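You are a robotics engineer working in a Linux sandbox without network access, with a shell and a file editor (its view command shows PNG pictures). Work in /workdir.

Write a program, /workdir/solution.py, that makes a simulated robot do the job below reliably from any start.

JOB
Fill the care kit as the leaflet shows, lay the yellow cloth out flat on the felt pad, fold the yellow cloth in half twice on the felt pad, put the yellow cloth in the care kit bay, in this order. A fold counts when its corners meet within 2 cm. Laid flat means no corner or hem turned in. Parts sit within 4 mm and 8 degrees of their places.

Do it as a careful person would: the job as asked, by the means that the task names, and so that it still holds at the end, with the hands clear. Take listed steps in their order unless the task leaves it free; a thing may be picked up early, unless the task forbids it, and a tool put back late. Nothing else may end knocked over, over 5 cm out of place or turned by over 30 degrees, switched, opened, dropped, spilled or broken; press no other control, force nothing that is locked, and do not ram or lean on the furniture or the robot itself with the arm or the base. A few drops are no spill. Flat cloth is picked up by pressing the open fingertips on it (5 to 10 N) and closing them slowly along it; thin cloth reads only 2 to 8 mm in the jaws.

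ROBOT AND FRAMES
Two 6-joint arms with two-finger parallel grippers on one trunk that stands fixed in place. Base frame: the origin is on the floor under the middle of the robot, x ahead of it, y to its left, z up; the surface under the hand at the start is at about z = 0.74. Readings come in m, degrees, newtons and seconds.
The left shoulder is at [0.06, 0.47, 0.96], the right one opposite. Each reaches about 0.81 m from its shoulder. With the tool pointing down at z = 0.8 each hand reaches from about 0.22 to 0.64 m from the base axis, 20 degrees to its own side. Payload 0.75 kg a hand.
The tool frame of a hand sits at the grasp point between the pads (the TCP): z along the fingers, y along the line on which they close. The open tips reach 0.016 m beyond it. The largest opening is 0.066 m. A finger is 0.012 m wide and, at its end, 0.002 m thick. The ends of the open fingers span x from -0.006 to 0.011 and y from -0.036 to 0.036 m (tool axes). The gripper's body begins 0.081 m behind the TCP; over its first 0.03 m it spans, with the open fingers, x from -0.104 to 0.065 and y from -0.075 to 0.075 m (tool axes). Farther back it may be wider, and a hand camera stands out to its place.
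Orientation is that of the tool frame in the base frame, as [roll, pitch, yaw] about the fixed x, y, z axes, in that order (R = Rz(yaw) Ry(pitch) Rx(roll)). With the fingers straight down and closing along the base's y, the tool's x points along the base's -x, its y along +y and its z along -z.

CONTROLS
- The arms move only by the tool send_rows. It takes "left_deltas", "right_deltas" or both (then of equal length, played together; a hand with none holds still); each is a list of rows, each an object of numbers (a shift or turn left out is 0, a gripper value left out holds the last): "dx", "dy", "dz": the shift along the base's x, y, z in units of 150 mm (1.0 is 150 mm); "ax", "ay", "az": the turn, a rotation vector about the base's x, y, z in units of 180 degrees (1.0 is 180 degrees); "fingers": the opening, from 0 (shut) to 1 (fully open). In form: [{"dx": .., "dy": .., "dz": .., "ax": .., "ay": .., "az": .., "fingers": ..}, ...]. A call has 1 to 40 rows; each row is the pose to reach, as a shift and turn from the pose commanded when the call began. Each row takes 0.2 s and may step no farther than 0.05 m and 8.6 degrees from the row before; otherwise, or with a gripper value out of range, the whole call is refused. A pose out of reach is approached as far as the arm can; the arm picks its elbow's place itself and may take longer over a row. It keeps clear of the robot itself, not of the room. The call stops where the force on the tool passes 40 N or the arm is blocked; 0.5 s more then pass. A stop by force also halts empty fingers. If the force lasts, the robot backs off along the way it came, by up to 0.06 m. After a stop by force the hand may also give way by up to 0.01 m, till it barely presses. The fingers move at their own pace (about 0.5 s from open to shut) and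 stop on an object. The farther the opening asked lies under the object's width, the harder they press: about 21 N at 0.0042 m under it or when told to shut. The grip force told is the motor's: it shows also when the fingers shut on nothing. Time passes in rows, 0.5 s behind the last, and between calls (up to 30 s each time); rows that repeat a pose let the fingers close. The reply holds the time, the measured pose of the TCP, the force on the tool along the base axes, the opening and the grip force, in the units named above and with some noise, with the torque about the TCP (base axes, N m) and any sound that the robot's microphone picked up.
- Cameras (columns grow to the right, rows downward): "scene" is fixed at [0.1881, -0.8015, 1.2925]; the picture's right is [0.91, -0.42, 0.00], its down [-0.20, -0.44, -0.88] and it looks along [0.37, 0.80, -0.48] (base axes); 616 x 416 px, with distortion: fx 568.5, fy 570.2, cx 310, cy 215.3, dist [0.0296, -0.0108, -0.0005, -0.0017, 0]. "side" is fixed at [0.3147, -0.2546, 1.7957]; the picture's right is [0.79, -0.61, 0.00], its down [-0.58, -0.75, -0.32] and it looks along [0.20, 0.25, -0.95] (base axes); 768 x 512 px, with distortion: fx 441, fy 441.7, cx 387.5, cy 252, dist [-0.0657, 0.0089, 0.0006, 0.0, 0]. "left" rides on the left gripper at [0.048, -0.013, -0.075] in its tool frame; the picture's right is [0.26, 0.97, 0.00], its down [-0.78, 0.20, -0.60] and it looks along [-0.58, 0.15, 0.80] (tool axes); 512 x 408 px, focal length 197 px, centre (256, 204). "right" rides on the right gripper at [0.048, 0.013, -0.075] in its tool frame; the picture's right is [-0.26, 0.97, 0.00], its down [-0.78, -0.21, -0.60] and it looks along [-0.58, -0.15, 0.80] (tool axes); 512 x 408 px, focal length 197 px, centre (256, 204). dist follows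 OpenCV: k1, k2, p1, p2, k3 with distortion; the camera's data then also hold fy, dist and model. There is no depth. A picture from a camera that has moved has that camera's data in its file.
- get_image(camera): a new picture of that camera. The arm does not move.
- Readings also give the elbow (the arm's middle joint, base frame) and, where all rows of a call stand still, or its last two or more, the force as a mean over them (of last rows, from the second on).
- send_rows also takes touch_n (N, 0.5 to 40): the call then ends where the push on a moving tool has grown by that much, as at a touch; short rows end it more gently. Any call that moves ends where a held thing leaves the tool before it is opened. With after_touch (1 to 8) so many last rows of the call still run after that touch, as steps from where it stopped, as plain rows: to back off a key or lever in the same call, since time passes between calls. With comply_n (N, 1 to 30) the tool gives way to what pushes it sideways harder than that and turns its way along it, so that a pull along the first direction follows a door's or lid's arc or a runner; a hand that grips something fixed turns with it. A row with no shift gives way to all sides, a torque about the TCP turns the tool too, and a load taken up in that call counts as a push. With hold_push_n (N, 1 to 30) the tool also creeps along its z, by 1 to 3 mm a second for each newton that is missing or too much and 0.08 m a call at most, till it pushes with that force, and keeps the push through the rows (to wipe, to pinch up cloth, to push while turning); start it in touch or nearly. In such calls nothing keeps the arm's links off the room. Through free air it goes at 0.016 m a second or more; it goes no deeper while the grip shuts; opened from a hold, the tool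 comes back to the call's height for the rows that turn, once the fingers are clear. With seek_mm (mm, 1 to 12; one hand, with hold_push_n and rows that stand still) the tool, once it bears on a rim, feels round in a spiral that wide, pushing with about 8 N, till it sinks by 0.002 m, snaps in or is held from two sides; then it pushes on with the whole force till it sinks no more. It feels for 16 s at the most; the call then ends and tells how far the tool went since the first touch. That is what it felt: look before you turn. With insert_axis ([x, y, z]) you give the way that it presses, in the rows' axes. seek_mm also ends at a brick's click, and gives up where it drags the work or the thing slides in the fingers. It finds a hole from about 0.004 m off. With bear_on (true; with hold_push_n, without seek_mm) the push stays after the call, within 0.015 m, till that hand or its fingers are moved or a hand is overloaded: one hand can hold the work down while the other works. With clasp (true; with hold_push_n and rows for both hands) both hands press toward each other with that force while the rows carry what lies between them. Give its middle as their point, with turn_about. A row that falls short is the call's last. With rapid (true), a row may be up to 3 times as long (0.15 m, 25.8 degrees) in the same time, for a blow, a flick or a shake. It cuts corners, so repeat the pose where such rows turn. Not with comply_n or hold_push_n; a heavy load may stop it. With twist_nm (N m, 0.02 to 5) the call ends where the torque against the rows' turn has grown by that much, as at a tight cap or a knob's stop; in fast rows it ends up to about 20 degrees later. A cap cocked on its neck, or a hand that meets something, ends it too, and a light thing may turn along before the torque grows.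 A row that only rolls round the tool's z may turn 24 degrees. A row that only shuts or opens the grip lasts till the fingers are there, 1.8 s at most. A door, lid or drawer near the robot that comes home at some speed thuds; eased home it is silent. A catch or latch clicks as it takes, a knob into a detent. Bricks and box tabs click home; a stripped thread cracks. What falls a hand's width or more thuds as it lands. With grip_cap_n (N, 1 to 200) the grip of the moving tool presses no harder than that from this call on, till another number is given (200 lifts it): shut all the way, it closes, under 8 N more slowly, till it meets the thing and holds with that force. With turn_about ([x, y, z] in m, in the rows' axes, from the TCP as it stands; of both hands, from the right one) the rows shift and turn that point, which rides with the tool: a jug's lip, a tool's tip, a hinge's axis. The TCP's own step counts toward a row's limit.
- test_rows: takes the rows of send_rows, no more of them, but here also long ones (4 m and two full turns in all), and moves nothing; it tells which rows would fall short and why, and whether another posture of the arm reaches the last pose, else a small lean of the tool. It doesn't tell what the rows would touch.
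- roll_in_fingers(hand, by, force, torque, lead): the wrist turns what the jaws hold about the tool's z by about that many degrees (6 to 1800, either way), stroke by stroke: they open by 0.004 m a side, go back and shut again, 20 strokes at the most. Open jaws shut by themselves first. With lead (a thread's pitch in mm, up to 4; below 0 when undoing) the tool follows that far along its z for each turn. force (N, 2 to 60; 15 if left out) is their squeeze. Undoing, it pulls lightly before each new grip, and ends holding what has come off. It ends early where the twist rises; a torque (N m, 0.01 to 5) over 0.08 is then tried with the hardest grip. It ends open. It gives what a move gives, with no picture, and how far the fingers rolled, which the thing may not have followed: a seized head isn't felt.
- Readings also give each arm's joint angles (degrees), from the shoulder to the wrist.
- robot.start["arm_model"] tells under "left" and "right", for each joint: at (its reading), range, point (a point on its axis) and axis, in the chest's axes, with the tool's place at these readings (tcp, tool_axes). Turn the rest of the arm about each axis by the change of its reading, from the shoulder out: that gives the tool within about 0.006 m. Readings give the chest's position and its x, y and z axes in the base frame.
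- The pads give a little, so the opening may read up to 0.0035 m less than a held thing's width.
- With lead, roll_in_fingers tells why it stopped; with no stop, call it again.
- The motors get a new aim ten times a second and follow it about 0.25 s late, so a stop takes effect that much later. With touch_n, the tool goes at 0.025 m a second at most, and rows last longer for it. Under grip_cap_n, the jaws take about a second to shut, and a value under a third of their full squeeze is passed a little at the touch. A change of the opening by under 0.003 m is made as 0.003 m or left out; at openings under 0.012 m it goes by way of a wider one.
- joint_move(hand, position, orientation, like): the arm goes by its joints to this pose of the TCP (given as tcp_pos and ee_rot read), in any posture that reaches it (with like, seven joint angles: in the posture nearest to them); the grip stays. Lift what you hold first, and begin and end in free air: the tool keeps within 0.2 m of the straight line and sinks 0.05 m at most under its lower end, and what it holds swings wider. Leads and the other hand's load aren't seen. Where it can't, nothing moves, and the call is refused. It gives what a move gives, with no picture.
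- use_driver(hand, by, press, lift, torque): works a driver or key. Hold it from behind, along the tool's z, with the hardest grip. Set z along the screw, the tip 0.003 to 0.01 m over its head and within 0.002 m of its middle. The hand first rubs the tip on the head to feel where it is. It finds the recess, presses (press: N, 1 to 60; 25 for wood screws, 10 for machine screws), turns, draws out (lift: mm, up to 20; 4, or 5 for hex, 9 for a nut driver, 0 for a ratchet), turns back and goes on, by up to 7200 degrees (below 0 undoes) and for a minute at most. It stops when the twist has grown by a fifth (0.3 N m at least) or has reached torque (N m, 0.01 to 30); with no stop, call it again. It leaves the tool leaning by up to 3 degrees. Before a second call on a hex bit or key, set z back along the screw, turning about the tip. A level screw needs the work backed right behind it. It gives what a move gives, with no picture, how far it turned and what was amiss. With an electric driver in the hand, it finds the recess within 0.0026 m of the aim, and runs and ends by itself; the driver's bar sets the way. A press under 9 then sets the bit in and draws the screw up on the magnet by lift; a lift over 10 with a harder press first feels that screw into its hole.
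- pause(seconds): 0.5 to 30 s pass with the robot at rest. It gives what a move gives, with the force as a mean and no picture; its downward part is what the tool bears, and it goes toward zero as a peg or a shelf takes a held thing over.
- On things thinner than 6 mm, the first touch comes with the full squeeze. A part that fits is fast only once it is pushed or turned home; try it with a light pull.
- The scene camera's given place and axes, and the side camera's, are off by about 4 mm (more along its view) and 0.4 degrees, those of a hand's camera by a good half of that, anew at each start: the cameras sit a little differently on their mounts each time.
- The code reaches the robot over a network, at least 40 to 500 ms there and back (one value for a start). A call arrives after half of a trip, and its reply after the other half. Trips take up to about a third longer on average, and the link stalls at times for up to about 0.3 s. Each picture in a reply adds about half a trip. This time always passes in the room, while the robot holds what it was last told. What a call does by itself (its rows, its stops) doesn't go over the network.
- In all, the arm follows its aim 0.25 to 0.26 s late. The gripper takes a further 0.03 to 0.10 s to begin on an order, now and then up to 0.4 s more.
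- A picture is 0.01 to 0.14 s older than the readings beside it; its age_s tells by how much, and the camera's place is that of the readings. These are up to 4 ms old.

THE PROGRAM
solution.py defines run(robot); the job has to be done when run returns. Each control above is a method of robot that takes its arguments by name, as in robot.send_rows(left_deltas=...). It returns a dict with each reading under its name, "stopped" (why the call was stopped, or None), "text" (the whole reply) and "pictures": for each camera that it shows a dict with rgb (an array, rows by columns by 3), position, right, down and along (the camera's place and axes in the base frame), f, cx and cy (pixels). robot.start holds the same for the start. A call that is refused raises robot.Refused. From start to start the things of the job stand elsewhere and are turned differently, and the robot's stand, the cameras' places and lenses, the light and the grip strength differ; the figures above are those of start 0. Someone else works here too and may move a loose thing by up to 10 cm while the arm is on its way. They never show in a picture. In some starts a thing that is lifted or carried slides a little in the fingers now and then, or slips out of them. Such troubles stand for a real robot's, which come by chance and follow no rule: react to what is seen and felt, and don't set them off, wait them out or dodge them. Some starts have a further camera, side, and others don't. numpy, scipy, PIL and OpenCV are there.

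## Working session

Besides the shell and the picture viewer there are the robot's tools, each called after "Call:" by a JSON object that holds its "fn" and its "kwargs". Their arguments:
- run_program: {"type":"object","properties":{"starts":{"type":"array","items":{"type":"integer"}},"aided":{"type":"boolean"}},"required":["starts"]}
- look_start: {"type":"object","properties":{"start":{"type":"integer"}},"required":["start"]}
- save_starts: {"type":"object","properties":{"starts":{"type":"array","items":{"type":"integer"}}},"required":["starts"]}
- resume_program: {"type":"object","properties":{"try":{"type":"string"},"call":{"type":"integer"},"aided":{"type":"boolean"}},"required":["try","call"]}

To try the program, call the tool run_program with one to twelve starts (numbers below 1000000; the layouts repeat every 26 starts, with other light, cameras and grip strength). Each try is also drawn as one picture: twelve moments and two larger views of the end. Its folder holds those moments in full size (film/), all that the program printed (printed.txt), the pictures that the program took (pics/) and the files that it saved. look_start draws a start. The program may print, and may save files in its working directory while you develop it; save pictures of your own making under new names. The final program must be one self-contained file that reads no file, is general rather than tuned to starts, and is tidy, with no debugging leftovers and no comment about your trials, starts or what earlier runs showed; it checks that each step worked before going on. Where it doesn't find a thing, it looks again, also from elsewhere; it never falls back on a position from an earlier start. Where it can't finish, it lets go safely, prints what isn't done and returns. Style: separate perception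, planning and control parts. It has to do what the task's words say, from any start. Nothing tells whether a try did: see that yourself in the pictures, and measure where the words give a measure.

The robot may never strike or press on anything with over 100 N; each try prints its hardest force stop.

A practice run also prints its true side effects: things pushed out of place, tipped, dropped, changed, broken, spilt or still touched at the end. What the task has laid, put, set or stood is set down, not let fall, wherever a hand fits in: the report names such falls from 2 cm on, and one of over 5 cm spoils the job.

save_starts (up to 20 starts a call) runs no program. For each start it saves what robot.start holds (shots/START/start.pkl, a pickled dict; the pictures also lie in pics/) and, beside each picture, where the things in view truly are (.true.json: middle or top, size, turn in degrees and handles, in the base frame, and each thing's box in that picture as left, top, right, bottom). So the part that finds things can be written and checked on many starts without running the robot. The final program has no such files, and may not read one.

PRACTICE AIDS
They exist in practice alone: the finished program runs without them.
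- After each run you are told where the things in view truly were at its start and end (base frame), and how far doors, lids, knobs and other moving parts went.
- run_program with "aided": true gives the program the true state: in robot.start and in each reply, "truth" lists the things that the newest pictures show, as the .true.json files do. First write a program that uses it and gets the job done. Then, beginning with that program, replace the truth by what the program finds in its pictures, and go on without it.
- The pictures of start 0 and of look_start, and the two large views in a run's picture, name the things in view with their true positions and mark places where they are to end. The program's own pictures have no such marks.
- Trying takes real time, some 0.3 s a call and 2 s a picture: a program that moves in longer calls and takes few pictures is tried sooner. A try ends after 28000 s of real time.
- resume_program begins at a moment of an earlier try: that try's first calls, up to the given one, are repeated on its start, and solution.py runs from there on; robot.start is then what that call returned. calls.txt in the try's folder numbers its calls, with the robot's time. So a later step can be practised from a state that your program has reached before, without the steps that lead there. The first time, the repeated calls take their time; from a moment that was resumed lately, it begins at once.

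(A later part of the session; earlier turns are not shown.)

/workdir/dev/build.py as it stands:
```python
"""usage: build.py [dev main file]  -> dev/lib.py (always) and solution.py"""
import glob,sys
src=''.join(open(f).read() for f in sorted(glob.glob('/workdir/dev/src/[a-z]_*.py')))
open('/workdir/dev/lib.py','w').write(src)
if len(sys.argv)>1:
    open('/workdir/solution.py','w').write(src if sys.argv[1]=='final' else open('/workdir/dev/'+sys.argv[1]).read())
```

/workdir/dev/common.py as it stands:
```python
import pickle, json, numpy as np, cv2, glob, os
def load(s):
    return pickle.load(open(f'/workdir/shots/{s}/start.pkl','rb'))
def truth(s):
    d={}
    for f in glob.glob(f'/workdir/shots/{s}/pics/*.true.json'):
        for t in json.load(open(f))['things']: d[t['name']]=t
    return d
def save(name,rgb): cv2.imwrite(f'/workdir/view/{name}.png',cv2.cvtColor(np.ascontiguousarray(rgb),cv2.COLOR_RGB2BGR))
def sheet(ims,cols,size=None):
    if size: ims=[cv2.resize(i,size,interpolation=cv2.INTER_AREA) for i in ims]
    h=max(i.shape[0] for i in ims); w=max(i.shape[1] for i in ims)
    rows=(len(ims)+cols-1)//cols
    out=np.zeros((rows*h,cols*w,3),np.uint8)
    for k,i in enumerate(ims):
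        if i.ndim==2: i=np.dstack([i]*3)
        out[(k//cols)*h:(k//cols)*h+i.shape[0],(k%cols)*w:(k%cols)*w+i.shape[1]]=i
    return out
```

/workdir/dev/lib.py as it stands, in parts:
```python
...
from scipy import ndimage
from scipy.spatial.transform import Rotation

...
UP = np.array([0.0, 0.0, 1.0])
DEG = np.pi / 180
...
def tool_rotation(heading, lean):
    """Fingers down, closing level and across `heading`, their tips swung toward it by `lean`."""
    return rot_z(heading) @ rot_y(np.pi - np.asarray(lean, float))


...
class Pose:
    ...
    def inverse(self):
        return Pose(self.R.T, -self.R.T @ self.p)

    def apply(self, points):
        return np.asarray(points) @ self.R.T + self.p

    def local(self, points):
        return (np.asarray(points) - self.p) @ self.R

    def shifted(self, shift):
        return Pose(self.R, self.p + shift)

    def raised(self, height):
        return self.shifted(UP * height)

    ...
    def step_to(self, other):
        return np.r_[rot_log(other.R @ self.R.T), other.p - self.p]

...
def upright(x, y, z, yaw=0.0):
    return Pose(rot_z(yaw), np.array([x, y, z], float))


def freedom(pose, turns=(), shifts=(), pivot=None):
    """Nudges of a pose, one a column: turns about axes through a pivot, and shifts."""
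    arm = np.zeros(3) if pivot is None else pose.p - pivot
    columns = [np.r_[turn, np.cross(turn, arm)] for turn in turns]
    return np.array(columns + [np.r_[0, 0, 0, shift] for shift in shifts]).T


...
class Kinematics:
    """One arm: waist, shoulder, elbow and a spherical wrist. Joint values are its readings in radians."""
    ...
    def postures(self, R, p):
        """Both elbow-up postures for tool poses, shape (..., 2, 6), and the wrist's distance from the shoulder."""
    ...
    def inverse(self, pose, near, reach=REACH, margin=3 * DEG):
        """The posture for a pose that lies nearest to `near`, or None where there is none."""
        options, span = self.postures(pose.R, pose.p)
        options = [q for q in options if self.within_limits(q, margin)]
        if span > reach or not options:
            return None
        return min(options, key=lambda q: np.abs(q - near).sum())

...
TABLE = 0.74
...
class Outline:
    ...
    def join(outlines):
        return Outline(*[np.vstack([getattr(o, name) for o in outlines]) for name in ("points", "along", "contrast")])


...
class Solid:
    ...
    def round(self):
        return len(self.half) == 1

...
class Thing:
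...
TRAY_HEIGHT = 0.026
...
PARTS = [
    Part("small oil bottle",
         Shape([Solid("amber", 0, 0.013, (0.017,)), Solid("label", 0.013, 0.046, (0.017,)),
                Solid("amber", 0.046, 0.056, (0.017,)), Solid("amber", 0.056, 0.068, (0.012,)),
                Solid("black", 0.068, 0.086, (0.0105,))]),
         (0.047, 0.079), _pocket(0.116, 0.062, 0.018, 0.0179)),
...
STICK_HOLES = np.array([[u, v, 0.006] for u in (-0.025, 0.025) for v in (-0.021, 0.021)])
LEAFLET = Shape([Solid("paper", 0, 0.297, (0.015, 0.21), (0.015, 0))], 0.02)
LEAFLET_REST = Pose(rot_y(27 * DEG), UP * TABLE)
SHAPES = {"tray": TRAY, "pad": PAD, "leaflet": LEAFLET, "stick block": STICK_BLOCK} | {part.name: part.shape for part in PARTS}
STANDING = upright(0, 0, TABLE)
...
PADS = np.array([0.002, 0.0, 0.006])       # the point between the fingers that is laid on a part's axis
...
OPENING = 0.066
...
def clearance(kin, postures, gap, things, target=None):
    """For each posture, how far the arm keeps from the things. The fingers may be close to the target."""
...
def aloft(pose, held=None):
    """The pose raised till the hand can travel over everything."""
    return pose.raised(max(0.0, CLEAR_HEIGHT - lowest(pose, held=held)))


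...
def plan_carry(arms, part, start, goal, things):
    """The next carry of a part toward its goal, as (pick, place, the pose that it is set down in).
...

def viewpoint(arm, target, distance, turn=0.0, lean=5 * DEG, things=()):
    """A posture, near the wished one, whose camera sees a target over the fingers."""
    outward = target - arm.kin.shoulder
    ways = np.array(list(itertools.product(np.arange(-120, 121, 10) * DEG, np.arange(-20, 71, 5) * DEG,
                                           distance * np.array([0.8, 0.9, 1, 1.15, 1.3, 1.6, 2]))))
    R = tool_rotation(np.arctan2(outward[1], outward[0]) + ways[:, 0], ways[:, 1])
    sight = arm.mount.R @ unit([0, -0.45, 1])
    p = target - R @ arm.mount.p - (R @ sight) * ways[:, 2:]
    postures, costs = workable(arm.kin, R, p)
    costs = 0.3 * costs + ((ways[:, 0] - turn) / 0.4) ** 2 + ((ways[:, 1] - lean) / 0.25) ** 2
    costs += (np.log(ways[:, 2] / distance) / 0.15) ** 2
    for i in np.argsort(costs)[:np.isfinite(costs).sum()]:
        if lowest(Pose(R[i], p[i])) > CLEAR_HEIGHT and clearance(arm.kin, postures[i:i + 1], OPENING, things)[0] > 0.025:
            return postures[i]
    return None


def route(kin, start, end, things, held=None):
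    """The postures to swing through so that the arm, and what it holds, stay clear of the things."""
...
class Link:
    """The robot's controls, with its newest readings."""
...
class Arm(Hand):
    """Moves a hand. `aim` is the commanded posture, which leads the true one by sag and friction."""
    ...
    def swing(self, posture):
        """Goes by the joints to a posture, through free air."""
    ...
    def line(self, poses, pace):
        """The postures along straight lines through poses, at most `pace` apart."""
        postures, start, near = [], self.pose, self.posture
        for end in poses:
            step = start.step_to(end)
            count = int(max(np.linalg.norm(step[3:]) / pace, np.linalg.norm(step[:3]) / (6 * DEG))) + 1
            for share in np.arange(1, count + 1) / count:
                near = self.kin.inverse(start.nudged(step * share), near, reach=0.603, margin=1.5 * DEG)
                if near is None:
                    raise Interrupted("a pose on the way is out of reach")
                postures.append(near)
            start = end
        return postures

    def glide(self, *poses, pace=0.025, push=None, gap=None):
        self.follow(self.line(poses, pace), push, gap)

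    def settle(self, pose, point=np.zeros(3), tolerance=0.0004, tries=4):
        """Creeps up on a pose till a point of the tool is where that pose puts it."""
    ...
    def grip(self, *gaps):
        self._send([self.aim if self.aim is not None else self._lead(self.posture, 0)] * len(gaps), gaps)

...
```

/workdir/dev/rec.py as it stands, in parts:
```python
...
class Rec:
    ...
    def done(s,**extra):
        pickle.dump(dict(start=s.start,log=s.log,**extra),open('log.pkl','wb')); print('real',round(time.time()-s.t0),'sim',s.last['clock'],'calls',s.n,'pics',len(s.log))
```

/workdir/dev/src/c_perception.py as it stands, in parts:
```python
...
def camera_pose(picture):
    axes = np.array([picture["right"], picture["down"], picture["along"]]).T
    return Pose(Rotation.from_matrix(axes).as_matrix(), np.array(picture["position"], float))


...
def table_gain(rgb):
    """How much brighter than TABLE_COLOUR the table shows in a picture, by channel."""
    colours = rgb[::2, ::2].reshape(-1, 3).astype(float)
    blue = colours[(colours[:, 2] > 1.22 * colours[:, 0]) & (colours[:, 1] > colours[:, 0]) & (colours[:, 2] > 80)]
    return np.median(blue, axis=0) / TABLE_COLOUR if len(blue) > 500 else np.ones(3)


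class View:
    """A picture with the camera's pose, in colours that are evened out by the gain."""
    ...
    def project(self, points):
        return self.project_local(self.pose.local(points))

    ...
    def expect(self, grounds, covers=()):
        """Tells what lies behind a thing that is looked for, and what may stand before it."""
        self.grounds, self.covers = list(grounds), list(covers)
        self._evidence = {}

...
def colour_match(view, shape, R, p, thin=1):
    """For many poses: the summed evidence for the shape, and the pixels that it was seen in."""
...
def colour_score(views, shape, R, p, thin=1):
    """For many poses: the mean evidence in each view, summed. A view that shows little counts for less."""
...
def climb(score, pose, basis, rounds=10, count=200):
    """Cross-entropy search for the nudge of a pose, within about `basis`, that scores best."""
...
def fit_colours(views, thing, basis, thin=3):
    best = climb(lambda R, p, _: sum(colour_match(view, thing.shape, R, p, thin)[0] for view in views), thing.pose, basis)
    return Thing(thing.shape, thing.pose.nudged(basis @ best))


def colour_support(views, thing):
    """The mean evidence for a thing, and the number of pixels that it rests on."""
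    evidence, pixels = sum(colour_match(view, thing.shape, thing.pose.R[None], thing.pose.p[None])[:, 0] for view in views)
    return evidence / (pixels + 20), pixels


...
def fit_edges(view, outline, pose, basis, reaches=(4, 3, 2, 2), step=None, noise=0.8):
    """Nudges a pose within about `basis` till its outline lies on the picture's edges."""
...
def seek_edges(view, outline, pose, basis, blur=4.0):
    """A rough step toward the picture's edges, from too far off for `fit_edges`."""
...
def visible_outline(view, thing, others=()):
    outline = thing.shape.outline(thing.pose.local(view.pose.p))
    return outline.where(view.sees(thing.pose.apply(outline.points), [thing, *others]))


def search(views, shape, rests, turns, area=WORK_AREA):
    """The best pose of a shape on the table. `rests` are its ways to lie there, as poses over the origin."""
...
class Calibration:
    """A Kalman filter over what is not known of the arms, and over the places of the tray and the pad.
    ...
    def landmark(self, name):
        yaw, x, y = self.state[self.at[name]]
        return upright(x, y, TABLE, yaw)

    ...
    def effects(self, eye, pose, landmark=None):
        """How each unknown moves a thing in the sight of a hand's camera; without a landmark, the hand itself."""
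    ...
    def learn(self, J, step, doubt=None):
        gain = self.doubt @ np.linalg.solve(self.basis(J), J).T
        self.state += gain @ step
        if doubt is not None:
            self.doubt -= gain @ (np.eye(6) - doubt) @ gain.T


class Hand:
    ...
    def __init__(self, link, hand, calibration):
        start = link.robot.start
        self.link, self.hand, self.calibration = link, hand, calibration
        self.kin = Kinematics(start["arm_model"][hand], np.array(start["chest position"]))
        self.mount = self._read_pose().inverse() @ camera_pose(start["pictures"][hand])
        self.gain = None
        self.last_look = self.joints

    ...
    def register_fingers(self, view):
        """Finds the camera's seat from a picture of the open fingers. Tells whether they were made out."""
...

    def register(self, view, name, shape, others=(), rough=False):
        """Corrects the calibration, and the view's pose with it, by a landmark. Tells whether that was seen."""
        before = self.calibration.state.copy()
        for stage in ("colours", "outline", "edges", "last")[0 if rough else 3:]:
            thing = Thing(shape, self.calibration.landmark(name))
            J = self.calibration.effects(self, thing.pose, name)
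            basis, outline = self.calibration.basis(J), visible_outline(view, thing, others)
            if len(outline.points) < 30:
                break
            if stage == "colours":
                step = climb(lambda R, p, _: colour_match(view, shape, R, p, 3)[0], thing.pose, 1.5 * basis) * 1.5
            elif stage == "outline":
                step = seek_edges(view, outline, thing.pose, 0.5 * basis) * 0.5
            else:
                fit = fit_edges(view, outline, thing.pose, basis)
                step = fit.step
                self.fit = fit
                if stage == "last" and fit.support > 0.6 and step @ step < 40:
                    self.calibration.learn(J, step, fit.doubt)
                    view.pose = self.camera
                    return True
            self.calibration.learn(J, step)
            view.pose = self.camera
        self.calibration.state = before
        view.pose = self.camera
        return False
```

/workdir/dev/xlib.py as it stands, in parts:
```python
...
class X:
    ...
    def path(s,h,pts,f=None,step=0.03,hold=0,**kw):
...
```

```bash
cd /workdir/dev; python - <<'EOF'
p='src/c_perception.py'; s=open(p).read()
a=s.index('    def register(self, view, name')
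s=s[:a]+'''    def register(self, view, name, others):
        """Corrects the calibration, and the view's pose with it, by a landmark.

        Tells whether that was where it should be, or None if too little of it is in sight."""
        before, found = self.calibration.state.copy(), None
        J = self.calibration.effects(self, self.calibration.landmark(name), name)
        rough = np.linalg.norm(self.calibration.basis(J)[3:]) > 0.005
        for stage in ("colours", "outline", "edges", "last")[0 if rough else 3:]:
            thing = Thing(SHAPES[name], self.calibration.landmark(name))
            J = self.calibration.effects(self, thing.pose, name)
            basis, outline = self.calibration.basis(J), visible_outline(view, thing, others)
            if len(outline.points) < (0.4 * len(thing.shape.markings.points) if rough else 50):
                break
            if stage == "colours":
                step = climb(lambda R, p, _: colour_match(view, thing.shape, R, p, 3)[0], thing.pose, 1.5 * basis) * 1.5
            elif stage == "outline":
                step = seek_edges(view, outline, thing.pose, 0.5 * basis) * 0.5
            else:
                fit = fit_edges(view, outline, thing.pose, basis)
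                step = fit.step
                found = stage == "last" and fit.support > (0.78 if rough else 0.65) and step @ step < 40
                LOG(f"   reg {self.hand} {name} r{int(rough)} sup {fit.support:.2f} n {fit.count} chi {step @ step:.1f}") if stage == "last" and (not found or step @ step > 12) else 0
            self.calibration.learn(J, step, fit.doubt if found else None)
            view.pose = self.camera
        if not found:
            self.calibration.state = before
            view.pose = self.camera
        return found


def LOG(*words):
    print(*words)


class Scene:
    """Where the things are believed to be. `riders` are the parts in the tray, with their poses in its frame."""

    LANDMARKS = ("tray", "pad")
    GROUNDS = ("tray", "pad", "stick block")

    def __init__(self, link, calibration):
        self.link, self.calibration = link, calibration
        self.things, self.riders = {}, {}

    def others(self, *names):
        return [thing for name, thing in self.things.items() if name not in names]

    def put(self, name, pose):
        self.things[name] = Thing(SHAPES[name], pose)

    def _follow_landmarks(self):
        for name in self.things.keys() & self.LANDMARKS:
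            self.put(name, self.calibration.landmark(name))
        for name, pose in self.riders.items():
            self.put(name, self.things["tray"].pose @ pose)

    def _expect(self, views, name, covered=True):
        covers = [thing for other, thing in self.things.items() if other not in (name, *self.GROUNDS)]
        for view in views:
            view.expect([self.things[ground] for ground in self.GROUNDS if ground != name and ground in self.things],
                        covers if covered else [])

    def fixed_view(self):
        picture = self.link.picture("scene")
        return View(picture, camera_pose(picture), table_gain(picture["rgb"]))

    def look(self, hand, held=None):
        """A picture from a hand, its pose corrected by the landmarks in it."""
        view = hand.look()
        if not hand.seated and hand.gap > OPENING - 0.002:
            hand.seated = hand.register_fingers(view)
        load = [Thing(held.shape, hand.pose @ held.pose)] if held else []
        view.registered = {}
        for name in self.LANDMARKS:
            if name in self.things:
                self._expect([view], name)
                view.registered[name] = hand.register(view, name, self.others(name) + load)
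        self._follow_landmarks()
        return view

    def find_landmark(self, name, hand, view):
        """Looks for the tray or the pad anywhere in a hand's view. Tells whether it was found."""
        views = [view, self.fixed_view()]
        self._expect(views, name)
        pose = search(views, SHAPES[name], [STANDING], np.arange(-60, 91, 30) * DEG).pose
        for turn in (0, np.pi, np.pi / 2):
            self.calibration.place(name, pose @ upright(0, 0, 0, turn))
            if hand.register(view, name, self.others(name)):
                self.put(name, pose)
                self._follow_landmarks()
                return True
        return False

    def find(self, name, views):
        """Looks for a loose thing anywhere, standing or lying. Tells whether it was found."""
        self.things.pop(name, None)
        self.riders.pop(name, None)
        shape = SHAPES[name]
        self._expect(views, name)
        rests = [LEAFLET_REST if shape is LEAFLET else STANDING]
        turns = [0] if shape.round or shape is LEAFLET else np.arange(0, 180, 30) * DEG
        found = [search(views, shape, rests, turns)]
        support = [colour_support(views, found[0])]
        LOG(f"   find {name} {found[0].pose.p.round(3)} {np.round(support[0], 1).tolist()}")
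        if support[0][0] > 2 and support[0][1] > 150:
            self.things[name] = found[0]
        return name in self.things

    def find_sticks(self, views):
        """Tells the sticks that are not in the tray apart, in the holes of their block."""
        block = self.things["stick block"].pose
        sticks = [part for part in PARTS if part.swatch and part.name not in self.riders]
        self._expect(views, None, covered=False)
        holes = block.apply(STICK_HOLES)
        scores = np.array([colour_score(views, stick.shape, block.R[None], holes) for stick in sticks])
        for row, hole in zip(*linear_sum_assignment(-scores)):
            self.things.pop(sticks[row].name, None)
            LOG(f"   stick {sticks[row].name} {scores[row].round(1)}")
            if scores[row, hole] > 0.5:
                self.put(sticks[row].name, Pose(block.R, holes[hole]))

    def refine(self, name, view, spread=0.004):
        """Fits a thing anew to a close view. Tells whether it was there."""
        thing = self.things[name]
        self._expect([view], name, covered=False)
        turn = 1e-4 if thing.shape.round and thing.pose.R[2, 2] ** 2 > 0.5 else 4 * DEG
        thing = fit_colours([view], thing, freedom(thing.pose, [UP * turn], np.eye(3)[:2] * spread, thing.middle))
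        basis = freedom(thing.pose, [UP * turn], np.diag([0.0015, 0.0015, 0.0003]), thing.middle)
        fit = fit_edges(view, visible_outline(view, thing, self.others(name)), thing.pose, basis)
        evidence, pixels = colour_support([view], Thing(thing.shape, fit.pose))
        LOG(f"   refine {name} d {((fit.pose.p - self.things[name].pose.p) * 1000).round(1)} edge step {((fit.pose.p - thing.pose.p) * 1000).round(1)} sup {fit.support:.2f} n {fit.count} col {evidence:.1f} {pixels:.0f}")
        if evidence < 1.2 or fit.support < 0.4:
            return False
        self.put(name, fit.pose)
        return True

    def fit_held(self, hand, view, held):
        """How a part sits in the fingers, or None if it isn't made out there."""
        tool = hand.pose
        pose = tool @ held.pose
        x, y, z = tool.R.T
        self._expect([view], None, covered=False)
        basis = freedom(pose, [y * 3 * DEG, x * 0.7 * DEG, z * 0.7 * DEG], [x * 0.002, z * 0.002, y * 0.0005], tool.apply(PADS))
        thing = fit_colours([view], Thing(held.shape, pose), basis)
        step = np.linalg.lstsq(basis, pose.step_to(thing.pose), rcond=None)[0]
        outline = visible_outline(view, thing)
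        fits = [fit_edges(view, outline, pose, basis, step=start) for start in (None, step)]
        fit = max(fits, key=lambda fit: fit.support)
        LOG(f"   held {[(round(f.support, 2), (f.step * [3, .7, .7, 2, 2, .5]).round(1).tolist()) for f in fits]} n {fit.count}")
        return Thing(held.shape, tool.inverse() @ fit.pose) if fit.support > 0.45 else None
'''
s=s.replace("        self.gain = None\n        self.last_look","        self.gain, self.seated = None, False\n        self.last_look")
open(p,'w').write(s)
p='src/a_geometry.py'; s=open(p).read()
s=s.replace("from scipy.spatial.transform","from scipy.optimize import linear_sum_assignment\nfrom scipy.spatial.transform")
open(p,'w').write(s)
p='src/e_control.py'; s=open(p).read()
s=s.replace("reach=0.603","reach=0.6035")
open(p,'w').write(s)
EOF
cat > src/f_job.py <<'EOF'


# ======================================================================================
# The job
# ======================================================================================


class Mishap(Exception):
    """A step did not work out."""


class Job:
    def __init__(self, robot):
        self.link = Link(robot)
        self.calibration = Calibration(("left", "right"), Scene.LANDMARKS)
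        self.left, self.right = self.arms = [Arm(self.link, hand, self.calibration) for hand in ("left", "right")]
        self.scene = Scene(self.link, self.calibration)
        self.parked = set()
        self.held = None

    # ---- getting about

    def park(self, arm):
        if arm not in self.parked:
            pose = Pose(tool_rotation(0, 15 * DEG), np.array([0.38, arm.kin.shoulder[1], 1.0]))
            for posture in route(arm.kin, arm.posture, arm.kin.inverse(pose, Kinematics.EASY), self.scene.others()):
                arm.swing(posture)
            self.parked.add(arm)

    def travel(self, arm, posture):
        self.park(self.left if arm is self.right else self.right)
        self.parked.discard(arm)
        for stop in route(arm.kin, arm.posture, posture, self.scene.others(), self.held):
            arm.swing(stop)

    def look_at(self, arm, target, distance, turn=0, lean=5):
        posture = viewpoint(arm, np.array(target), distance, turn * DEG, lean * DEG, self.scene.others())
        if posture is None:
            raise Mishap("there is no place to look from")
        self.travel(arm, posture)
        arm.grip(OPENING)
        return self.scene.look(arm)

    # ---- the survey

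    def find_landmark(self, name, arm, targets):
        for target in targets:
            if self.scene.find_landmark(name, arm, self.look_at(arm, [*target, TABLE], 0.38)):
                return self.scene.things[name].pose.p
        raise Mishap(f"the {name} is not found")

    def survey(self):
        """Finds the things, and calibrates each arm by views of them from unlike postures."""
        tray = self.find_landmark("tray", self.right, [(0.53, -0.08), (0.5, 0.1), (0.55, -0.3)])
        for view in ((0.28, 60, 0), (0.30, -50, 20), (0.33, 0, 40)):
            self.look_at(self.right, tray, *view)
        for view in ((0.32, 0, 15), (0.30, -40, 35)):
            self.look_at(self.left, tray, *view)
        pad = self.find_landmark("pad", self.left, [(0.55, tray[1] + 0.32), (0.55, 0.4), (0.5, 0.15)])
        views = [self.look_at(self.left, pad, *view) for view in ((0.30, 60, 0), (0.30, -60, 10), (0.33, 20, 30))]
        views += self.overview()
        self.scene.find("leaflet", views)
        views = views[3:]
        for name in ["stick block"] + [part.name for part in PARTS if not part.swatch]:
            self.scene.find(name, views)
        self.scene.find_sticks(views)

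    def overview(self):
        x, y, _ = self.scene.things["tray"].pose.p
        return [self.look_at(self.right, [x + ahead, y + aside, TABLE], 0.30, turn, 5)
                for ahead, aside, turn in ((-0.07, -0.2, 0), (0.1, -0.15, 50), (0.15, -0.22, 0))]

    # ---- the parts

    def pick(self, part, grasp):
        arm, planned = grasp.arm, self.scene.things[part.name].pose
        held = Thing(part.shape, grasp.tool.inverse() @ planned)
        hover = hover_pose(arm.kin, grasp, self.scene.others())
        arm.grip(grasp.gap)
        self.travel(arm, arm.kin.inverse(aloft(hover), grasp.posture, reach=0.6035))
        arm.glide(hover)
        if not self.scene.refine(part.name, self.scene.look(arm)):
            raise Mishap(f"the {part.name} is no longer where it was")
        tool = self.scene.things[part.name].pose @ held.pose.inverse()
        arm.glide(tool.raised(0.02), tool, pace=0.015)
        arm.settle(tool, PADS, tolerance=0.0007, tries=2)
        del self.scene.things[part.name]
        arm.grip(0, 0)
        LOG(f"  gripped {arm.gap * 1000:.1f} of {grasp.width * 1000:.1f}")
        self.held = held
        arm.glide(arm.pose.raised(0.02), pace=0.007)
        self.check_hold(arm, grasp.width)

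    def check_hold(self, arm, width):
        if abs(arm.gap - width + 0.0015) > 0.004:
            self.held = None
            raise Mishap("the part is not in the fingers")
        held = self.scene.fit_held(arm, self.scene.look(arm, self.held), self.held)
        if held is None:
            raise Mishap("the part is not made out in the fingers")
        self.held = held

    def insert(self, part, grasp, nominal):
        arm = grasp.arm
        seat = self.scene.things["tray"].pose.inverse() @ grasp.tool @ nominal
        depth = TRAY_HEIGHT - part.pocket.bottom

        def tool(height):
            return (self.scene.things["tray"].pose @ seat).raised(depth + height) @ self.held.pose.inverse()

        arm.glide(aloft(arm.pose, self.held))
        self.travel(arm, arm.kin.inverse(aloft(tool(0), self.held), grasp.posture, reach=0.6035))
        for height in (0.02, 0.004):
            arm.glide(tool(height), pace=0.02)
            self.check_hold(arm, grasp.width)
        arm.settle(tool(0.003), self.held.pose.p)
        LOG("  before", self.foot(arm, seat))
        for height in (-0.004, -depth - 0.004, -depth - 0.012):
            arm.glide(tool(height), pace=0.004)
            LOG("  down", self.foot(arm, seat))
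        arm.glide(arm.pose)
        arm.grip(grasp.gap, grasp.gap)
        self.held = None
        self.scene.riders[part.name] = seat
        arm.glide(arm.pose.raised(0.02), pace=0.007)
        arm.glide(aloft(arm.pose))
        self.scene.look(arm)

    def foot(self, arm, seat):
        return ((self.scene.things["tray"].pose.local((arm.pose @ self.held.pose).p) - seat.p) * 1000).round(1)

    def bring(self, part):
        start = self.scene.things[part.name].pose
        goal = self.scene.things["tray"].pose @ part.seat
        pick, place, pose = plan_carry(self.arms, part, start, goal, self.scene.others(part.name))
        LOG(part.name, pick.hold, round(pick.cost, 1), round(place.cost, 1), pose is goal)
        self.pick(part, pick)
        self.insert(part, place, pick.tool.inverse() @ start)
EOF
python - <<'EOF'
p='/workdir/dev/src/d_planning.py'; s=open(p).read()
s=s.replace('''def viewpoint(''','''def hover_pose(kin, grasp, things):
    """Where to wait before a grasp: over it, and drawn back as far as lets the camera see the part."""
    for back in (0.04, 0.03, 0.02, 0.01):
        pose = grasp.tool.shifted(UP * (0.03 + 0.04 - back) - back * grasp.tool.R[:, 2])
        posture = kin.inverse(pose, grasp.posture)
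        if posture is not None and clearance(kin, posture[None], grasp.gap, things)[0] > 0.006:
            return pose
    return grasp.tool.raised(0.06)


def viewpoint(''')
open(p,'w').write(s)
EOF
cat > m_fill.py <<'EOF'
import sys; sys.path.insert(0,'/workdir/dev')
from lib import *
from rec import *
import traceback
def run(robot):
    r=Rec(robot); J=Job(r)
    try:
        J.survey(); print('survey done',r.last['clock'],r.n)
        for p in PARTS:
            r.tag=p.name; J.bring(p); t=r.truth[p.name]; T=r.truth['care kit tray']
            print(' TRUE',(upright(*T['centre'][:2],TABLE,(T['yaw']+90)*DEG).local([*t['centre'][:2],t['foot_top_z'][0]])*1000).round(1),t['tilt'],t['yaw']-T['yaw'],T['centre'],r.last['clock'],r.n)
    except Exception: traceback.print_exc(file=sys.stdout)
    r.done()
EOF
python build.py m_fill.py; python -c "import lib"
```

```text
(no output)
```

Call:
{"fn": "run_program", "kwargs": {"starts": [7], "aided": true}}

```text
start 7: the program ran to its end; ended at 59 s after 48 calls; force stops 0; side effects: none; picture: runs/019_start7/film.png
truly, at the start (base frame, m): care kit tray middle [0.511, -0.157, 0.753], turned -86.0 degrees; small oil bottle middle [0.746, -0.334, 0.783], turned -66.0 degrees; beeswax tin middle [0.64, -0.426, 0.752], turned -60.0 degrees; round wax dauber middle [0.612, -0.349, 0.776], turned -91.0 degrees; cork rubbing block middle [0.552, -0.434, 0.756], turned -70.0 degrees; cream filler stick middle [0.438, -0.356, 0.774], turned -96.0 degrees; orange filler stick middle [0.485, -0.311, 0.774], turned -96.0 degrees; red filler stick middle [0.48, -0.36, 0.774], turned -96.0 degrees; black filler stick middle [0.443, -0.306, 0.774], turned -96.0 degrees; yellow cloth middle [0.54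, 0.19, 0.763], its own corners [[0.505, 0.179, 0.744], [0.56, 0.109, 0.744], [0.48, 0.16, 0.769], [0.612, 0.282, 0.748]], 20% lying open; felt pad top [0.555, 0.165, 0.743], turned -90.0 degrees; care kit bay top [0.457, -0.16, 0.746], turned -86.0 degrees; wax stick block middle [0.461, -0.333, 0.749], turned -96.0 degrees
truly, at the end (base frame, m): care kit tray middle [0.511, -0.157, 0.753], turned -86.0 degrees; small oil bottle middle [0.746, -0.334, 0.783], turned -66.0 degrees; beeswax tin middle [0.64, -0.426, 0.752], turned -60.0 degrees; round wax dauber middle [0.612, -0.349, 0.776], turned -91.0 degrees; cork rubbing block middle [0.552, -0.434, 0.756], turned -70.0 degrees; cream filler stick middle [0.438, -0.356, 0.774], turned -96.0 degrees; orange filler stick middle [0.485, -0.311, 0.774], turned -96.0 degrees; red filler stick middle [0.48, -0.36, 0.774], turned -96.0 degrees; black filler stick middle [0.443, -0.306, 0.774], turned -96.0 degrees; yellow cloth middle [0.54, 0.19, 0.763], its own corners [[0.505, 0.179, 0.744], [0.56, 0.109, 0.744], [0.48, 0.16, 0.769], [0.612, 0.282, 0.748]], 20% lying open; felt pad top [0.555, 0.165, 0.743], turned -90.0 degrees; care kit bay top [0.457, -0.16, 0.746], turned -86.0 degrees; wax stick block middle [0.461, -0.333, 0.749], turned -96.0 degrees
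   reg left pad r1 sup 0.35 n 65 chi 1.0
   reg left pad r1 sup 0.34 n 63 chi 1.4
   find leaflet [0.749 0.106 0.74 ] [3.7, 18271.3]
   find stick block [ 0.46  -0.337  0.74 ] [3.6, 8851.1]
   find small oil bottle [ 0.75  -0.339  0.74 ] [3.1, 2617.9]
   find beeswax tin [ 0.639 -0.431  0.74 ] [4.0, 5086.7]
   find round wax dauber [ 0.611 -0.354  0.74 ] [4.0, 2524.5]
   find cork rubbing block [ 0.555 -0.438  0.74 ] [3.4, 2923.9]
   stick cream filler stick [-0.2  2.9  0.1 -0.7]
   stick orange filler stick [ 0.2 -0.4  4.5 -2.4]
   stick red filler stick [ 2.  -0.3  0.1 -2.2]
   stick black filler stick [-0.3 -0.3 -0.5  1.1]
survey done 49.3 44
small oil bottle ('right', 0, np.float64(40.0), np.float64(0.047)) 1.1 1.2 True
   refine small oil bottle d [-2.6 -0.6  0.3] edge step [-1.9 -0.5  0.3] sup 0.35 n 102 col 3.6 6374
Traceback (most recent call last):
  File "solution.py", line 10, in run
    r.tag=p.name; J.bring(p); t=r.truth[p.name]; T=r.truth['care kit tray']
                  ~~~~~~~^^^
  File "/workdir/dev/lib.py", line 1494, in bring
    self.pick(part, pick)
    ~~~~~~~~~^^^^^^^^^^^^
  File "/workdir/dev/lib.py", line 1440, in pick
    raise Mishap(f"the {part.name} is no longer where it was")
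lib.Mishap: the small oil bottle is no longer where it was
real 62 sim 58.2 calls 48 pics 16
```

```bash
cd /workdir/dev; cat > dbg.py <<'EOF'
"""records every edge fit for later viewing (development only)"""
import lib,pickle,numpy as np,sys
FITS=[]; _f=lib.fit_edges
def fit_edges(view,outline,pose,basis,*a,**k):
    r=_f(view,outline,pose,basis,*a,**k)
    if not hasattr(view,'u8'): view.u8=np.clip(view.rgb,0,255).astype(np.uint8)
    FITS.append(dict(who=sys._getframe(1).f_code.co_name,im=view.u8,pts=view.project(r.pose.apply(outline.points)).astype(np.float32),sup=r.support,cam=view.pose,pose=r.pose,start=pose,basis=basis,clear=view.clear>0))
    return r
lib.fit_edges=fit_edges
def dump(): pickle.dump(FITS,open('fits.pkl','wb'))
EOF
cat > vf.py <<'EOF'
"""vf.py run filter [crop] : shows recorded fits"""
from common import *; import sys,lib
F=pickle.load(open(glob.glob(f'/workdir/runs/{sys.argv[1]}*/fits.pkl')[0],'rb')); sel=[(i,f) for i,f in enumerate(F) if eval(sys.argv[2],dict(f,i=i))]; ims=[]; S=int(sys.argv[3]) if len(sys.argv)>3 else 400
for i,f in sel[:12]:
    p=f['pts']; c=(p.min(0)+p.max(0))/2; r=max(np.ptp(p,axis=0))/2*1.25+8; k=S/(2*r)
    im=cv2.warpAffine(f['im'],np.float32([[k,0,S/2-k*c[0]],[0,k,S/2-k*c[1]]]),(S,S),flags=cv2.INTER_CUBIC)
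    for u in (p-c)*k+S/2: cv2.circle(im,(int(round(u[0])),int(round(u[1]))),0,(255,0,255),-1)
    cv2.putText(im,f"{i} {f['who']} {f['sup']:.2f}",(3,14),0,.5,(255,255,0),1); ims.append(im)
print(len(F),len(sel)); save('a',sheet(ims,min(len(ims),1600//S)))
EOF
sed -i 's/^import traceback/import traceback,dbg/; s/^    r.done()/    r.done(); dbg.dump()/' m_fill.py; sed -i 's/if evidence < 1.2 or fit.support < 0.4:/if evidence < 1.2 or fit.support < 0.2:/; s/if fit.support > 0.45 else None/if fit.support > 0.2 else None/' src/c_perception.py;  python build.py m_fill.py
```

```text
(no output)
```

Call:
{"fn": "run_program", "kwargs": {"starts": [7], "aided": true}}

```text
start 7: the program ran to its end; ended at 318 s after 257 calls; force stops 0; side effects: none; picture: runs/020_start7/film.png
truly, at the start (base frame, m): care kit tray middle [0.511, -0.157, 0.753], turned -86.0 degrees; small oil bottle middle [0.746, -0.334, 0.783], turned -66.0 degrees; beeswax tin middle [0.64, -0.426, 0.752], turned -60.0 degrees; round wax dauber middle [0.612, -0.349, 0.776], turned -91.0 degrees; cork rubbing block middle [0.552, -0.434, 0.756], turned -70.0 degrees; cream filler stick middle [0.438, -0.356, 0.774], turned -96.0 degrees; orange filler stick middle [0.485, -0.311, 0.774], turned -96.0 degrees; red filler stick middle [0.48, -0.36, 0.774], turned -96.0 degrees; black filler stick middle [0.443, -0.306, 0.774], turned -96.0 degrees; yellow cloth middle [0.54, 0.19, 0.763], its own corners [[0.505, 0.179, 0.744], [0.56, 0.109, 0.744], [0.48, 0.16, 0.769], [0.612, 0.282, 0.748]], 20% lying open; felt pad top [0.555, 0.165, 0.743], turned -90.0 degrees; care kit bay top [0.457, -0.16, 0.746], turned -86.0 degrees; wax stick block middle [0.461, -0.333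, 0.749], turned -96.0 degrees
truly, at the end (base frame, m): care kit tray middle [0.517, -0.152, 0.753], turned -87.0 degrees; small oil bottle middle [0.631, -0.083, 0.795], turned -16.0 degrees; beeswax tin middle [0.632, -0.145, 0.769], turned -67.0 degrees; round wax dauber middle [0.644, -0.202, 0.791], turned -68.0 degrees; cork rubbing block middle [0.583, -0.204, 0.775], turned 92.0 degrees; cream filler stick middle [0.581, -0.075, 0.78], turned -177.0 degrees; orange filler stick middle [0.583, -0.101, 0.78], turned -87.0 degrees; red filler stick middle [0.594, -0.143, 0.773], turned 176.0 degrees; black filler stick middle [0.598, -0.148, 0.808], turned -88.0 degrees; yellow cloth middle [0.54, 0.19, 0.763], its own corners [[0.505, 0.179, 0.744], [0.56, 0.109, 0.744], [0.48, 0.16, 0.769], [0.612, 0.282, 0.748]], 20% lying open; felt pad top [0.555, 0.165, 0.743], turned -90.0 degrees; care kit bay top [0.463, -0.155, 0.746], turned -87.0 degrees; wax stick block middle [0.46, -0.334, 0.749], turned -96.0 degrees; leaflet middle [0.847, 0.107, 0.873], turned -89.0 degrees
 -2.2, 0.9, -0.3]), (np.float64(0.78), [-0.7, 0.5, -0.2, -1.3, 0.1, -0.2])] n 45
   held [(np.float64(0.83), [0.7, 0.1, 0.0, -0.7, 0.9, -0.0]), (np.float64(0.78), [0.4, 0.1, 0.0, -0.6, 1.0, -0.0])] n 45
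   held [(np.float64(0.69), [-0.3, -0.1, 0.4, 0.0, 0.2, -0.1]), (np.float64(0.63), [2.8, -0.1, 0.4, 0.3, -0.5, 0.1])] n 41
  before [ 0.4 -0.3 25.7]
  down [ 0.1 -0.6 15.7]
  down [2.2 0.3 1.8]
  down [4.6 0.7 1.2]
   reg right pad r0 sup 0.02 n 2 chi 0.0
 TRUE [68.6 47.5 12. ] 0 0.0 [0.515, -0.153, 0.753] 249.8 203
red filler stick ('right', 0, np.float64(25.0), np.float64(0.049)) 0.8 1.0 True
   reg right pad r0 sup 0.27 n 31 chi 2.2
   refine red filler stick d [-0.   3.7  0. ] edge step [-0.1 -0.3  0. ] sup 0.54 n 37 col 3.6 1169
  gripped 12.9 of 14.0
   reg right pad r0 sup 0.50 n 29 chi 1.1
   held [(np.float64(0.64), [-1.5, 0.5, 0.2, 1.5, -3.3, -0.2]), (np.float64(0.73), [0.4, -0.1, 0.3, 2.6, -0.8, -0.2])] n 43
   reg right pad r0 sup 0.19 n 17 chi 2.3
   held [(np.float64(0.77), [0.8, -0.1, 0.1, -0.0, 0.5, -0.0]), (np.float64(0.77), [0.7, -0.2, 0.0, 0.1, 0.2, 0.0])] n 47
   reg right pad r0 sup 0.12 n 9 chi 0.8
   held [(np.float64(0.66), [-2.0, -0.4, -0.1, 0.9, -1.2, 0.1]), (np.float64(0.71), [2.1, -1.0, 0.5, 1.4, -1.9, 0.5])] n 42
  before [-0.   0.1 24.5]
  down [ 0.3  0.4 18.9]
  down [ 4.   5.8 18. ]
  down [ 4.2 13.  16.8]
   reg right tray r0 sup 0.67 n 123 chi 21.4
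   reg right pad r0 sup 0.04 n 5 chi 1.8
 TRUE [68.1  0.4 26. ] 90 1.0 [0.517, -0.152, 0.753] 284.2 231
black filler stick ('right', 0, np.float64(20.0), np.float64(0.049)) 0.6 1.2 True
   reg right tray r0 sup 0.77 n 148 chi 13.0
   reg right pad r0 sup 0.34 n 36 chi 2.0
   refine black filler stick d [-1.4 -1.7 -0.1] edge step [-1.1 -2.8 -0.1] sup 0.65 n 44 col 1.7 1064
  gripped 12.9 of 14.0
   reg right pad r0 sup 0.38 n 20 chi 0.3
   held [(np.float64(0.75), [-0.4, -0.3, 0.1, -1.9, 1.7, -0.1]), (np.float64(0.79), [-0.4, -0.3, 0.1, -1.9, 1.8, -0.2])] n 44
   reg right tray r0 sup 0.73 n 142 chi 14.1
   held [(np.float64(0.75), [0.6, 0.3, -0.1, -0.7, 1.1, -0.0]), (np.float64(0.78), [0.3, 0.2, -0.1, -0.4, 0.9, -0.0])] n 46
   held [(np.float64(0.74), [0.7, 0.0, -0.1, -0.4, 0.4, 0.0]), (np.float64(0.7), [0.7, -0.0, -0.1, -0.4, 0.3, 0.0])] n 45
  before [ 2.   3.3 31.5]
  down [ 4.7  4.4 31.1]
  down [10.5  8.3 30.7]
  down [14.6 10.7 30.3]
   reg right pad r0 sup 0.04 n 5 chi 0.5
 TRUE [81.1 -0.2 40. ] 0 -1.0 [0.517, -0.152, 0.753] 317.8 257
real 329 sim 317.8 calls 257 pics 55
```

```bash
cd /workdir; sed 's/np.float64//g' runs/020_start7/printed.txt | grep -v "reg right pad" | sed -n 13,95p | cut -c1-170; cd dev; python vf.py 020 "who=='refine'" 400
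```

```text
survey done 50.2 44
small oil bottle ('right', 0, (40.0), (0.047)) 1.1 1.2 True
   refine small oil bottle d [-2.2 -1.4  0.2] edge step [-1.5  0.3  0.2] sup 0.35 n 100 col 3.6 6350
  gripped 32.7 of 34.0
   held [((0.38), [5.5, -0.3, 0.4, -2.6, 1.3, -0.4]), ((0.39), [5.1, -0.5, 0.5, -1.9, -3.7, -0.2])] n 86
   reg right tray r0 sup 0.62 n 51 chi 1.4
   held [((0.42), [-1.4, -0.1, 0.1, 0.5, -1.6, 0.0]), ((0.39), [-3.5, 0.0, -0.1, 1.0, -4.0, 0.2])] n 93
   reg right tray r0 sup 0.61 n 58 chi 0.9
   held [((0.44), [-0.8, 0.2, -0.1, 0.2, -0.9, 0.1]), ((0.39), [0.8, 0.3, -0.3, -0.0, -0.5, 0.1])] n 95
  before [ 0.3  0.1 21.2]
  down [-0.1  0.1 12.4]
  down [3.4 3.2 8.9]
  down [7.  5.  8.8]
 TRUE [117.4  61.9  12. ] 0 71.0 [0.516, -0.152, 0.753] 86.5 69
beeswax tin ('right', 0, (45.0), (0.023)) 3.1 4.8 True
   reg right tray r0 sup 0.58 n 104 chi 2.1
   refine beeswax tin d [-0.5  0.8 -0. ] edge step [-0.8 -0.1 -0. ] sup 0.49 n 50 col 3.6 5841
  gripped 48.9 of 51.0
   held [((0.6), [2.4, 0.4, -0.4, 0.7, 0.4, -0.2]), ((0.59), [2.4, 0.3, -0.3, 0.7, 0.3, -0.2])] n 45
   reg right tray r0 sup 0.45 n 101 chi 15.9
   held [((0.62), [0.3, -0.5, 0.4, 0.3, -0.6, 0.2]), ((0.26), [2.0, -0.1, 0.1, -3.0, -3.5, 0.5])] n 47
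   reg right tray r0 sup 0.33 n 75 chi 4.0
   held [((0.66), [-0.1, 0.1, -0.2, -0.1, 0.2, -0.0]), ((0.37), [3.8, -0.1, 0.2, -1.4, -0.5, -0.1])] n 52
  before [ 0.5  0.2 15.4]
  down [1.4 1.2 9.5]
  down [3.6 4.2 7.1]
  down [4.7 6.5 4. ]
   reg right tray r0 sup 0.40 n 42 chi 2.9
 TRUE [115.2   1.   17. ] 0 20.0 [0.516, -0.152, 0.753] 118.4 95
round wax dauber ('right', 0, (20.0), (0.04)) 0.4 0.4 True
   reg right tray r0 sup 0.82 n 122 chi 12.4
   refine round wax dauber d [-0.8 -3.  -0.1] edge step [-1.2 -0.1 -0.1] sup 0.39 n 70 col 4.1 2899
  gripped 22.8 of 24.0
   held [((0.62), [-3.0, 0.3, -0.1, 0.4, -1.1, -0.0]), ((0.42), [-0.8, -0.2, 0.1, 0.1, -6.0, 0.1])] n 66
   reg right tray r0 sup 0.49 n 99 chi 11.5
   held [((0.63), [1.1, 0.1, -0.0, -0.7, 0.2, -0.1]), ((0.43), [5.4, -1.1, 0.4, 0.4, -0.9, 0.3])] n 71
   reg right tray r0 sup 0.41 n 73 chi 7.9
   held [((0.66), [-0.1, -0.1, 0.0, -0.0, -0.0, 0.1]), ((0.66), [-0.1, -0.0, 0.0, 0.0, -0.0, 0.1])] n 69
  before [ 0.5  0.1 21.7]
  down [ 0.8 -0.2 17.3]
  down [ 9.   3.7 13.8]
  down [13.1  5.8 11.4]
   reg right tray r0 sup 0.64 n 89 chi 19.3
 TRUE [125.2 -56.6  12. ] 20 20.0 [0.516, -0.152, 0.753] 150.8 122
cork rubbing block ('right', 0, (5.0), (0.028)) 0.6 2.8 True
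   refine cork rubbing block d [-6.4 -2.1 -0.3] edge step [-0.5 -0.3 -0.3] sup 0.58 n 64 col 4.6 2943
  gripped 26.7 of 28.0
   held [((0.87), [-1.7, 0.2, -0.5, -0.2, 0.1, -0.0]), ((0.87), [-1.7, 0.2, -0.5, -0.2, 0.1, -0.0])] n 53
   reg right tray r0 sup 0.46 n 88 chi 9.7
   held [((0.71), [0.0, 0.0, -0.8, -0.0, 0.1, 0.5]), ((0.62), [-19.3, -0.0, -0.2, -3.7, 1.8, 0.2])] n 61
   reg right tray r0 sup 0.43 n 87 chi 7.7
   held [((0.63), [-0.0, 0.0, -0.1, -0.2, 0.1, 0.1]), ((0.4), [-4.3, 0.2, -1.1, -6.7, 0.9, 0.2])] n 52
  before [ 1.3  0.6 18.3]
  down [ 0.5 -0.2 11.4]
  down [2.7 4.9 4.9]
  down [3.6 6.1 2.8]
   reg right tray r0 sup 0.77 n 220 chi 26.7
 TRUE [ 63.1 -56.4  12. ] 17 179.0 [0.516, -0.152, 0.753] 184.9 150
cream filler stick ('right', 0, (25.0), (0.049)) 1.4 0.5 True
   refine cream filler stick d [-0.1  3.3  0. ] edge step [-0.7 -0.5  0. ] sup 0.63 n 43 col 4.2 1195
  gripped 12.9 of 14.0
   held [((0.48), [0.2, -0.4, 0.7, 1.5, -0.9, -0.0]), ((0.65), [1.2, -0.3, 0.8, 2.9, 2.6, 0.1])] n 42
   reg right tray r0 sup 0.38 n 99 chi 8.3
   held [((0.72), [-1.7, -0.2, 0.0, 2.0, -1.9, -0.2]), ((0.66), [1.0, -0.2, 0.3, 0.2, -3.7, -0.1])] n 36
   reg right tray r0 sup 0.11 n 27 chi 1.9
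   held [((0.71), [-0.3, -0.1, 0.2, 0.3, -1.1, 0.0]), ((0.5), [-3.3, 0.1, 0.2, -0.3, -0.5, -0.1])] n 40
  before [-0.  -0.1 22.4]
  down [ 1.9  0.9 19.8]
  down [ 9.1  5.1 18.7]
  down [6.5 4.7 5.5]
   reg right tray r0 sup 0.84 n 225 chi 16.2
 TRUE [67.9 73.5 12. ] 0 -89.0 [0.515, -0.153, 0.753] 217.7 176
orange filler stick ('right', 0, (20.0), (0.049)) 0.5 2.6 True
   reg right tray r0 sup 0.86 n 183 chi 21.6
   refine orange filler stick d [-0.4 -2.7 -0. ] edge step [-1.6  0.2 -0. ] sup 0.78 n 53 col 3.5 1077
  gripped 12.9 of 14.0
   held [((0.83), [0.5, 0.4, -0.2, -2.2, 0.9, -0.3]), ((0.78), [-0.7, 0.5, -0.2, -1.3, 0.1, -0.2])] n 45
   held [((0.83), [0.7, 0.1, 0.0, -0.7, 0.9, -0.0]), ((0.78), [0.4, 0.1, 0.0, -0.6, 1.0, -0.0])] n 45
   held [((0.69), [-0.3, -0.1, 0.4, 0.0, 0.2, -0.1]), ((0.63), [2.8, -0.1, 0.4, 0.3, -0.5, 0.1])] n 41
  before [ 0.4 -0.3 25.7]
  down [ 0.1 -0.6 15.7]
  down [2.2 0.3 1.8]
  down [4.6 0.7 1.2]
143 8
```

View /workdir/view/a.png

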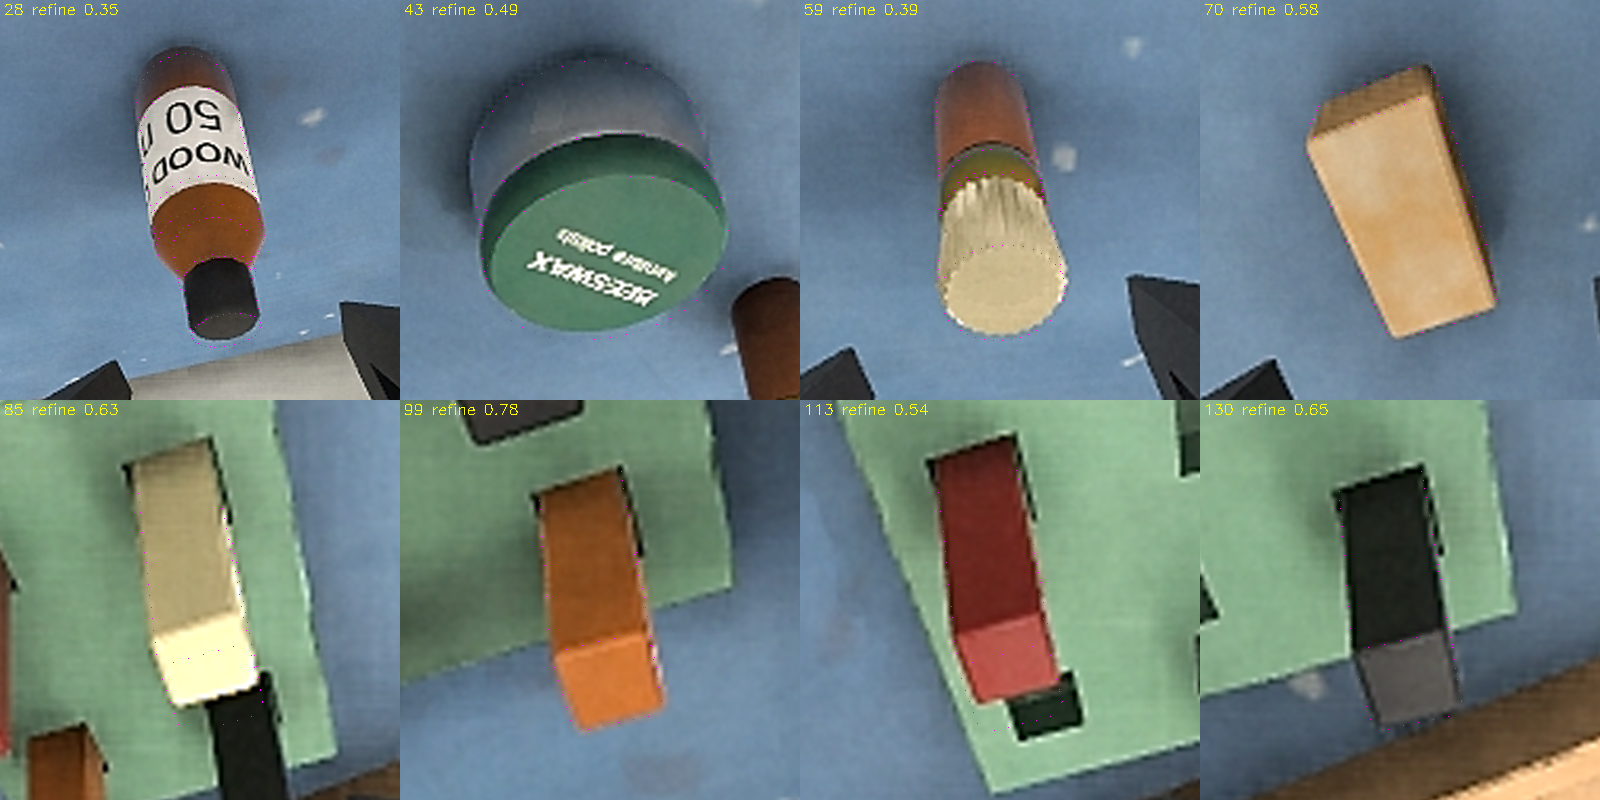

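```bash
cd /workdir/dev; sed -i 's/cv2.circle(im,(int(round(u\[0\])),int(round(u\[1\]))),0,(255,0,255),-1)/cv2.circle(im,(int(round(u[0])),int(round(u[1]))),1,(255,0,255),-1)/' vf.py; python - <<'EOF'
from common import *; import lib
F=pickle.load(open('/workdir/runs/020_start7/fits.pkl','rb'))
print(' '.join(f"{i}:{f['who'][:5]}:{len(f['pts'])}:{f['sup']:.2f}" for i,f in enumerate(F[:60])))
EOF
python vf.py 020 "i in (14,16,18,33,36,39)" 533
```

```text
0:regis:216:0.96 1:regis:216:0.96 2:regis:463:0.98 3:regis:463:0.98 4:regis:454:0.96 5:regis:438:0.97 6:regis:522:0.96 7:regis:216:0.95 8:regis:216:0.97 9:regis:510:0.96 10:regis:510:0.96 11:regis:516:0.93 12:regis:76:0.93 13:regis:187:0.29 14:regis:187:0.34 15:regis:188:0.29 16:regis:188:0.32 17:regis:188:0.99 18:regis:188:0.99 19:regis:169:1.00 20:regis:494:0.93 21:regis:136:1.00 22:regis:303:0.91 23:regis:155:0.99 24:regis:213:0.96 25:regis:330:0.95 26:regis:121:0.78 27:regis:191:0.93 28:refin:285:0.35 29:fit_h:221:0.38 30:fit_h:221:0.39 31:regis:82:0.62 32:regis:74:0.42 33:fit_h:221:0.42 34:fit_h:221:0.39 35:regis:95:0.61 36:regis:60:0.47 37:fit_h:215:0.44 38:fit_h:215:0.39 39:regis:127:0.51 40:regis:178:0.58 41:regis:118:0.65 42:regis:118:0.69 43:refin:103:0.49 44:regis:92:0.90 45:regis:102:0.82 46:fit_h:75:0.60 47:fit_h:75:0.59 48:regis:226:0.45 49:regis:134:0.44 50:fit_h:76:0.62 51:fit_h:76:0.26 52:regis:224:0.33 53:regis:113:0.50 54:fit_h:79:0.66 55:fit_h:79:0.37 56:regis:104:0.40 57:regis:201:0.78 58:regis:148:0.82 59:refin:180:0.39
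143 6
```

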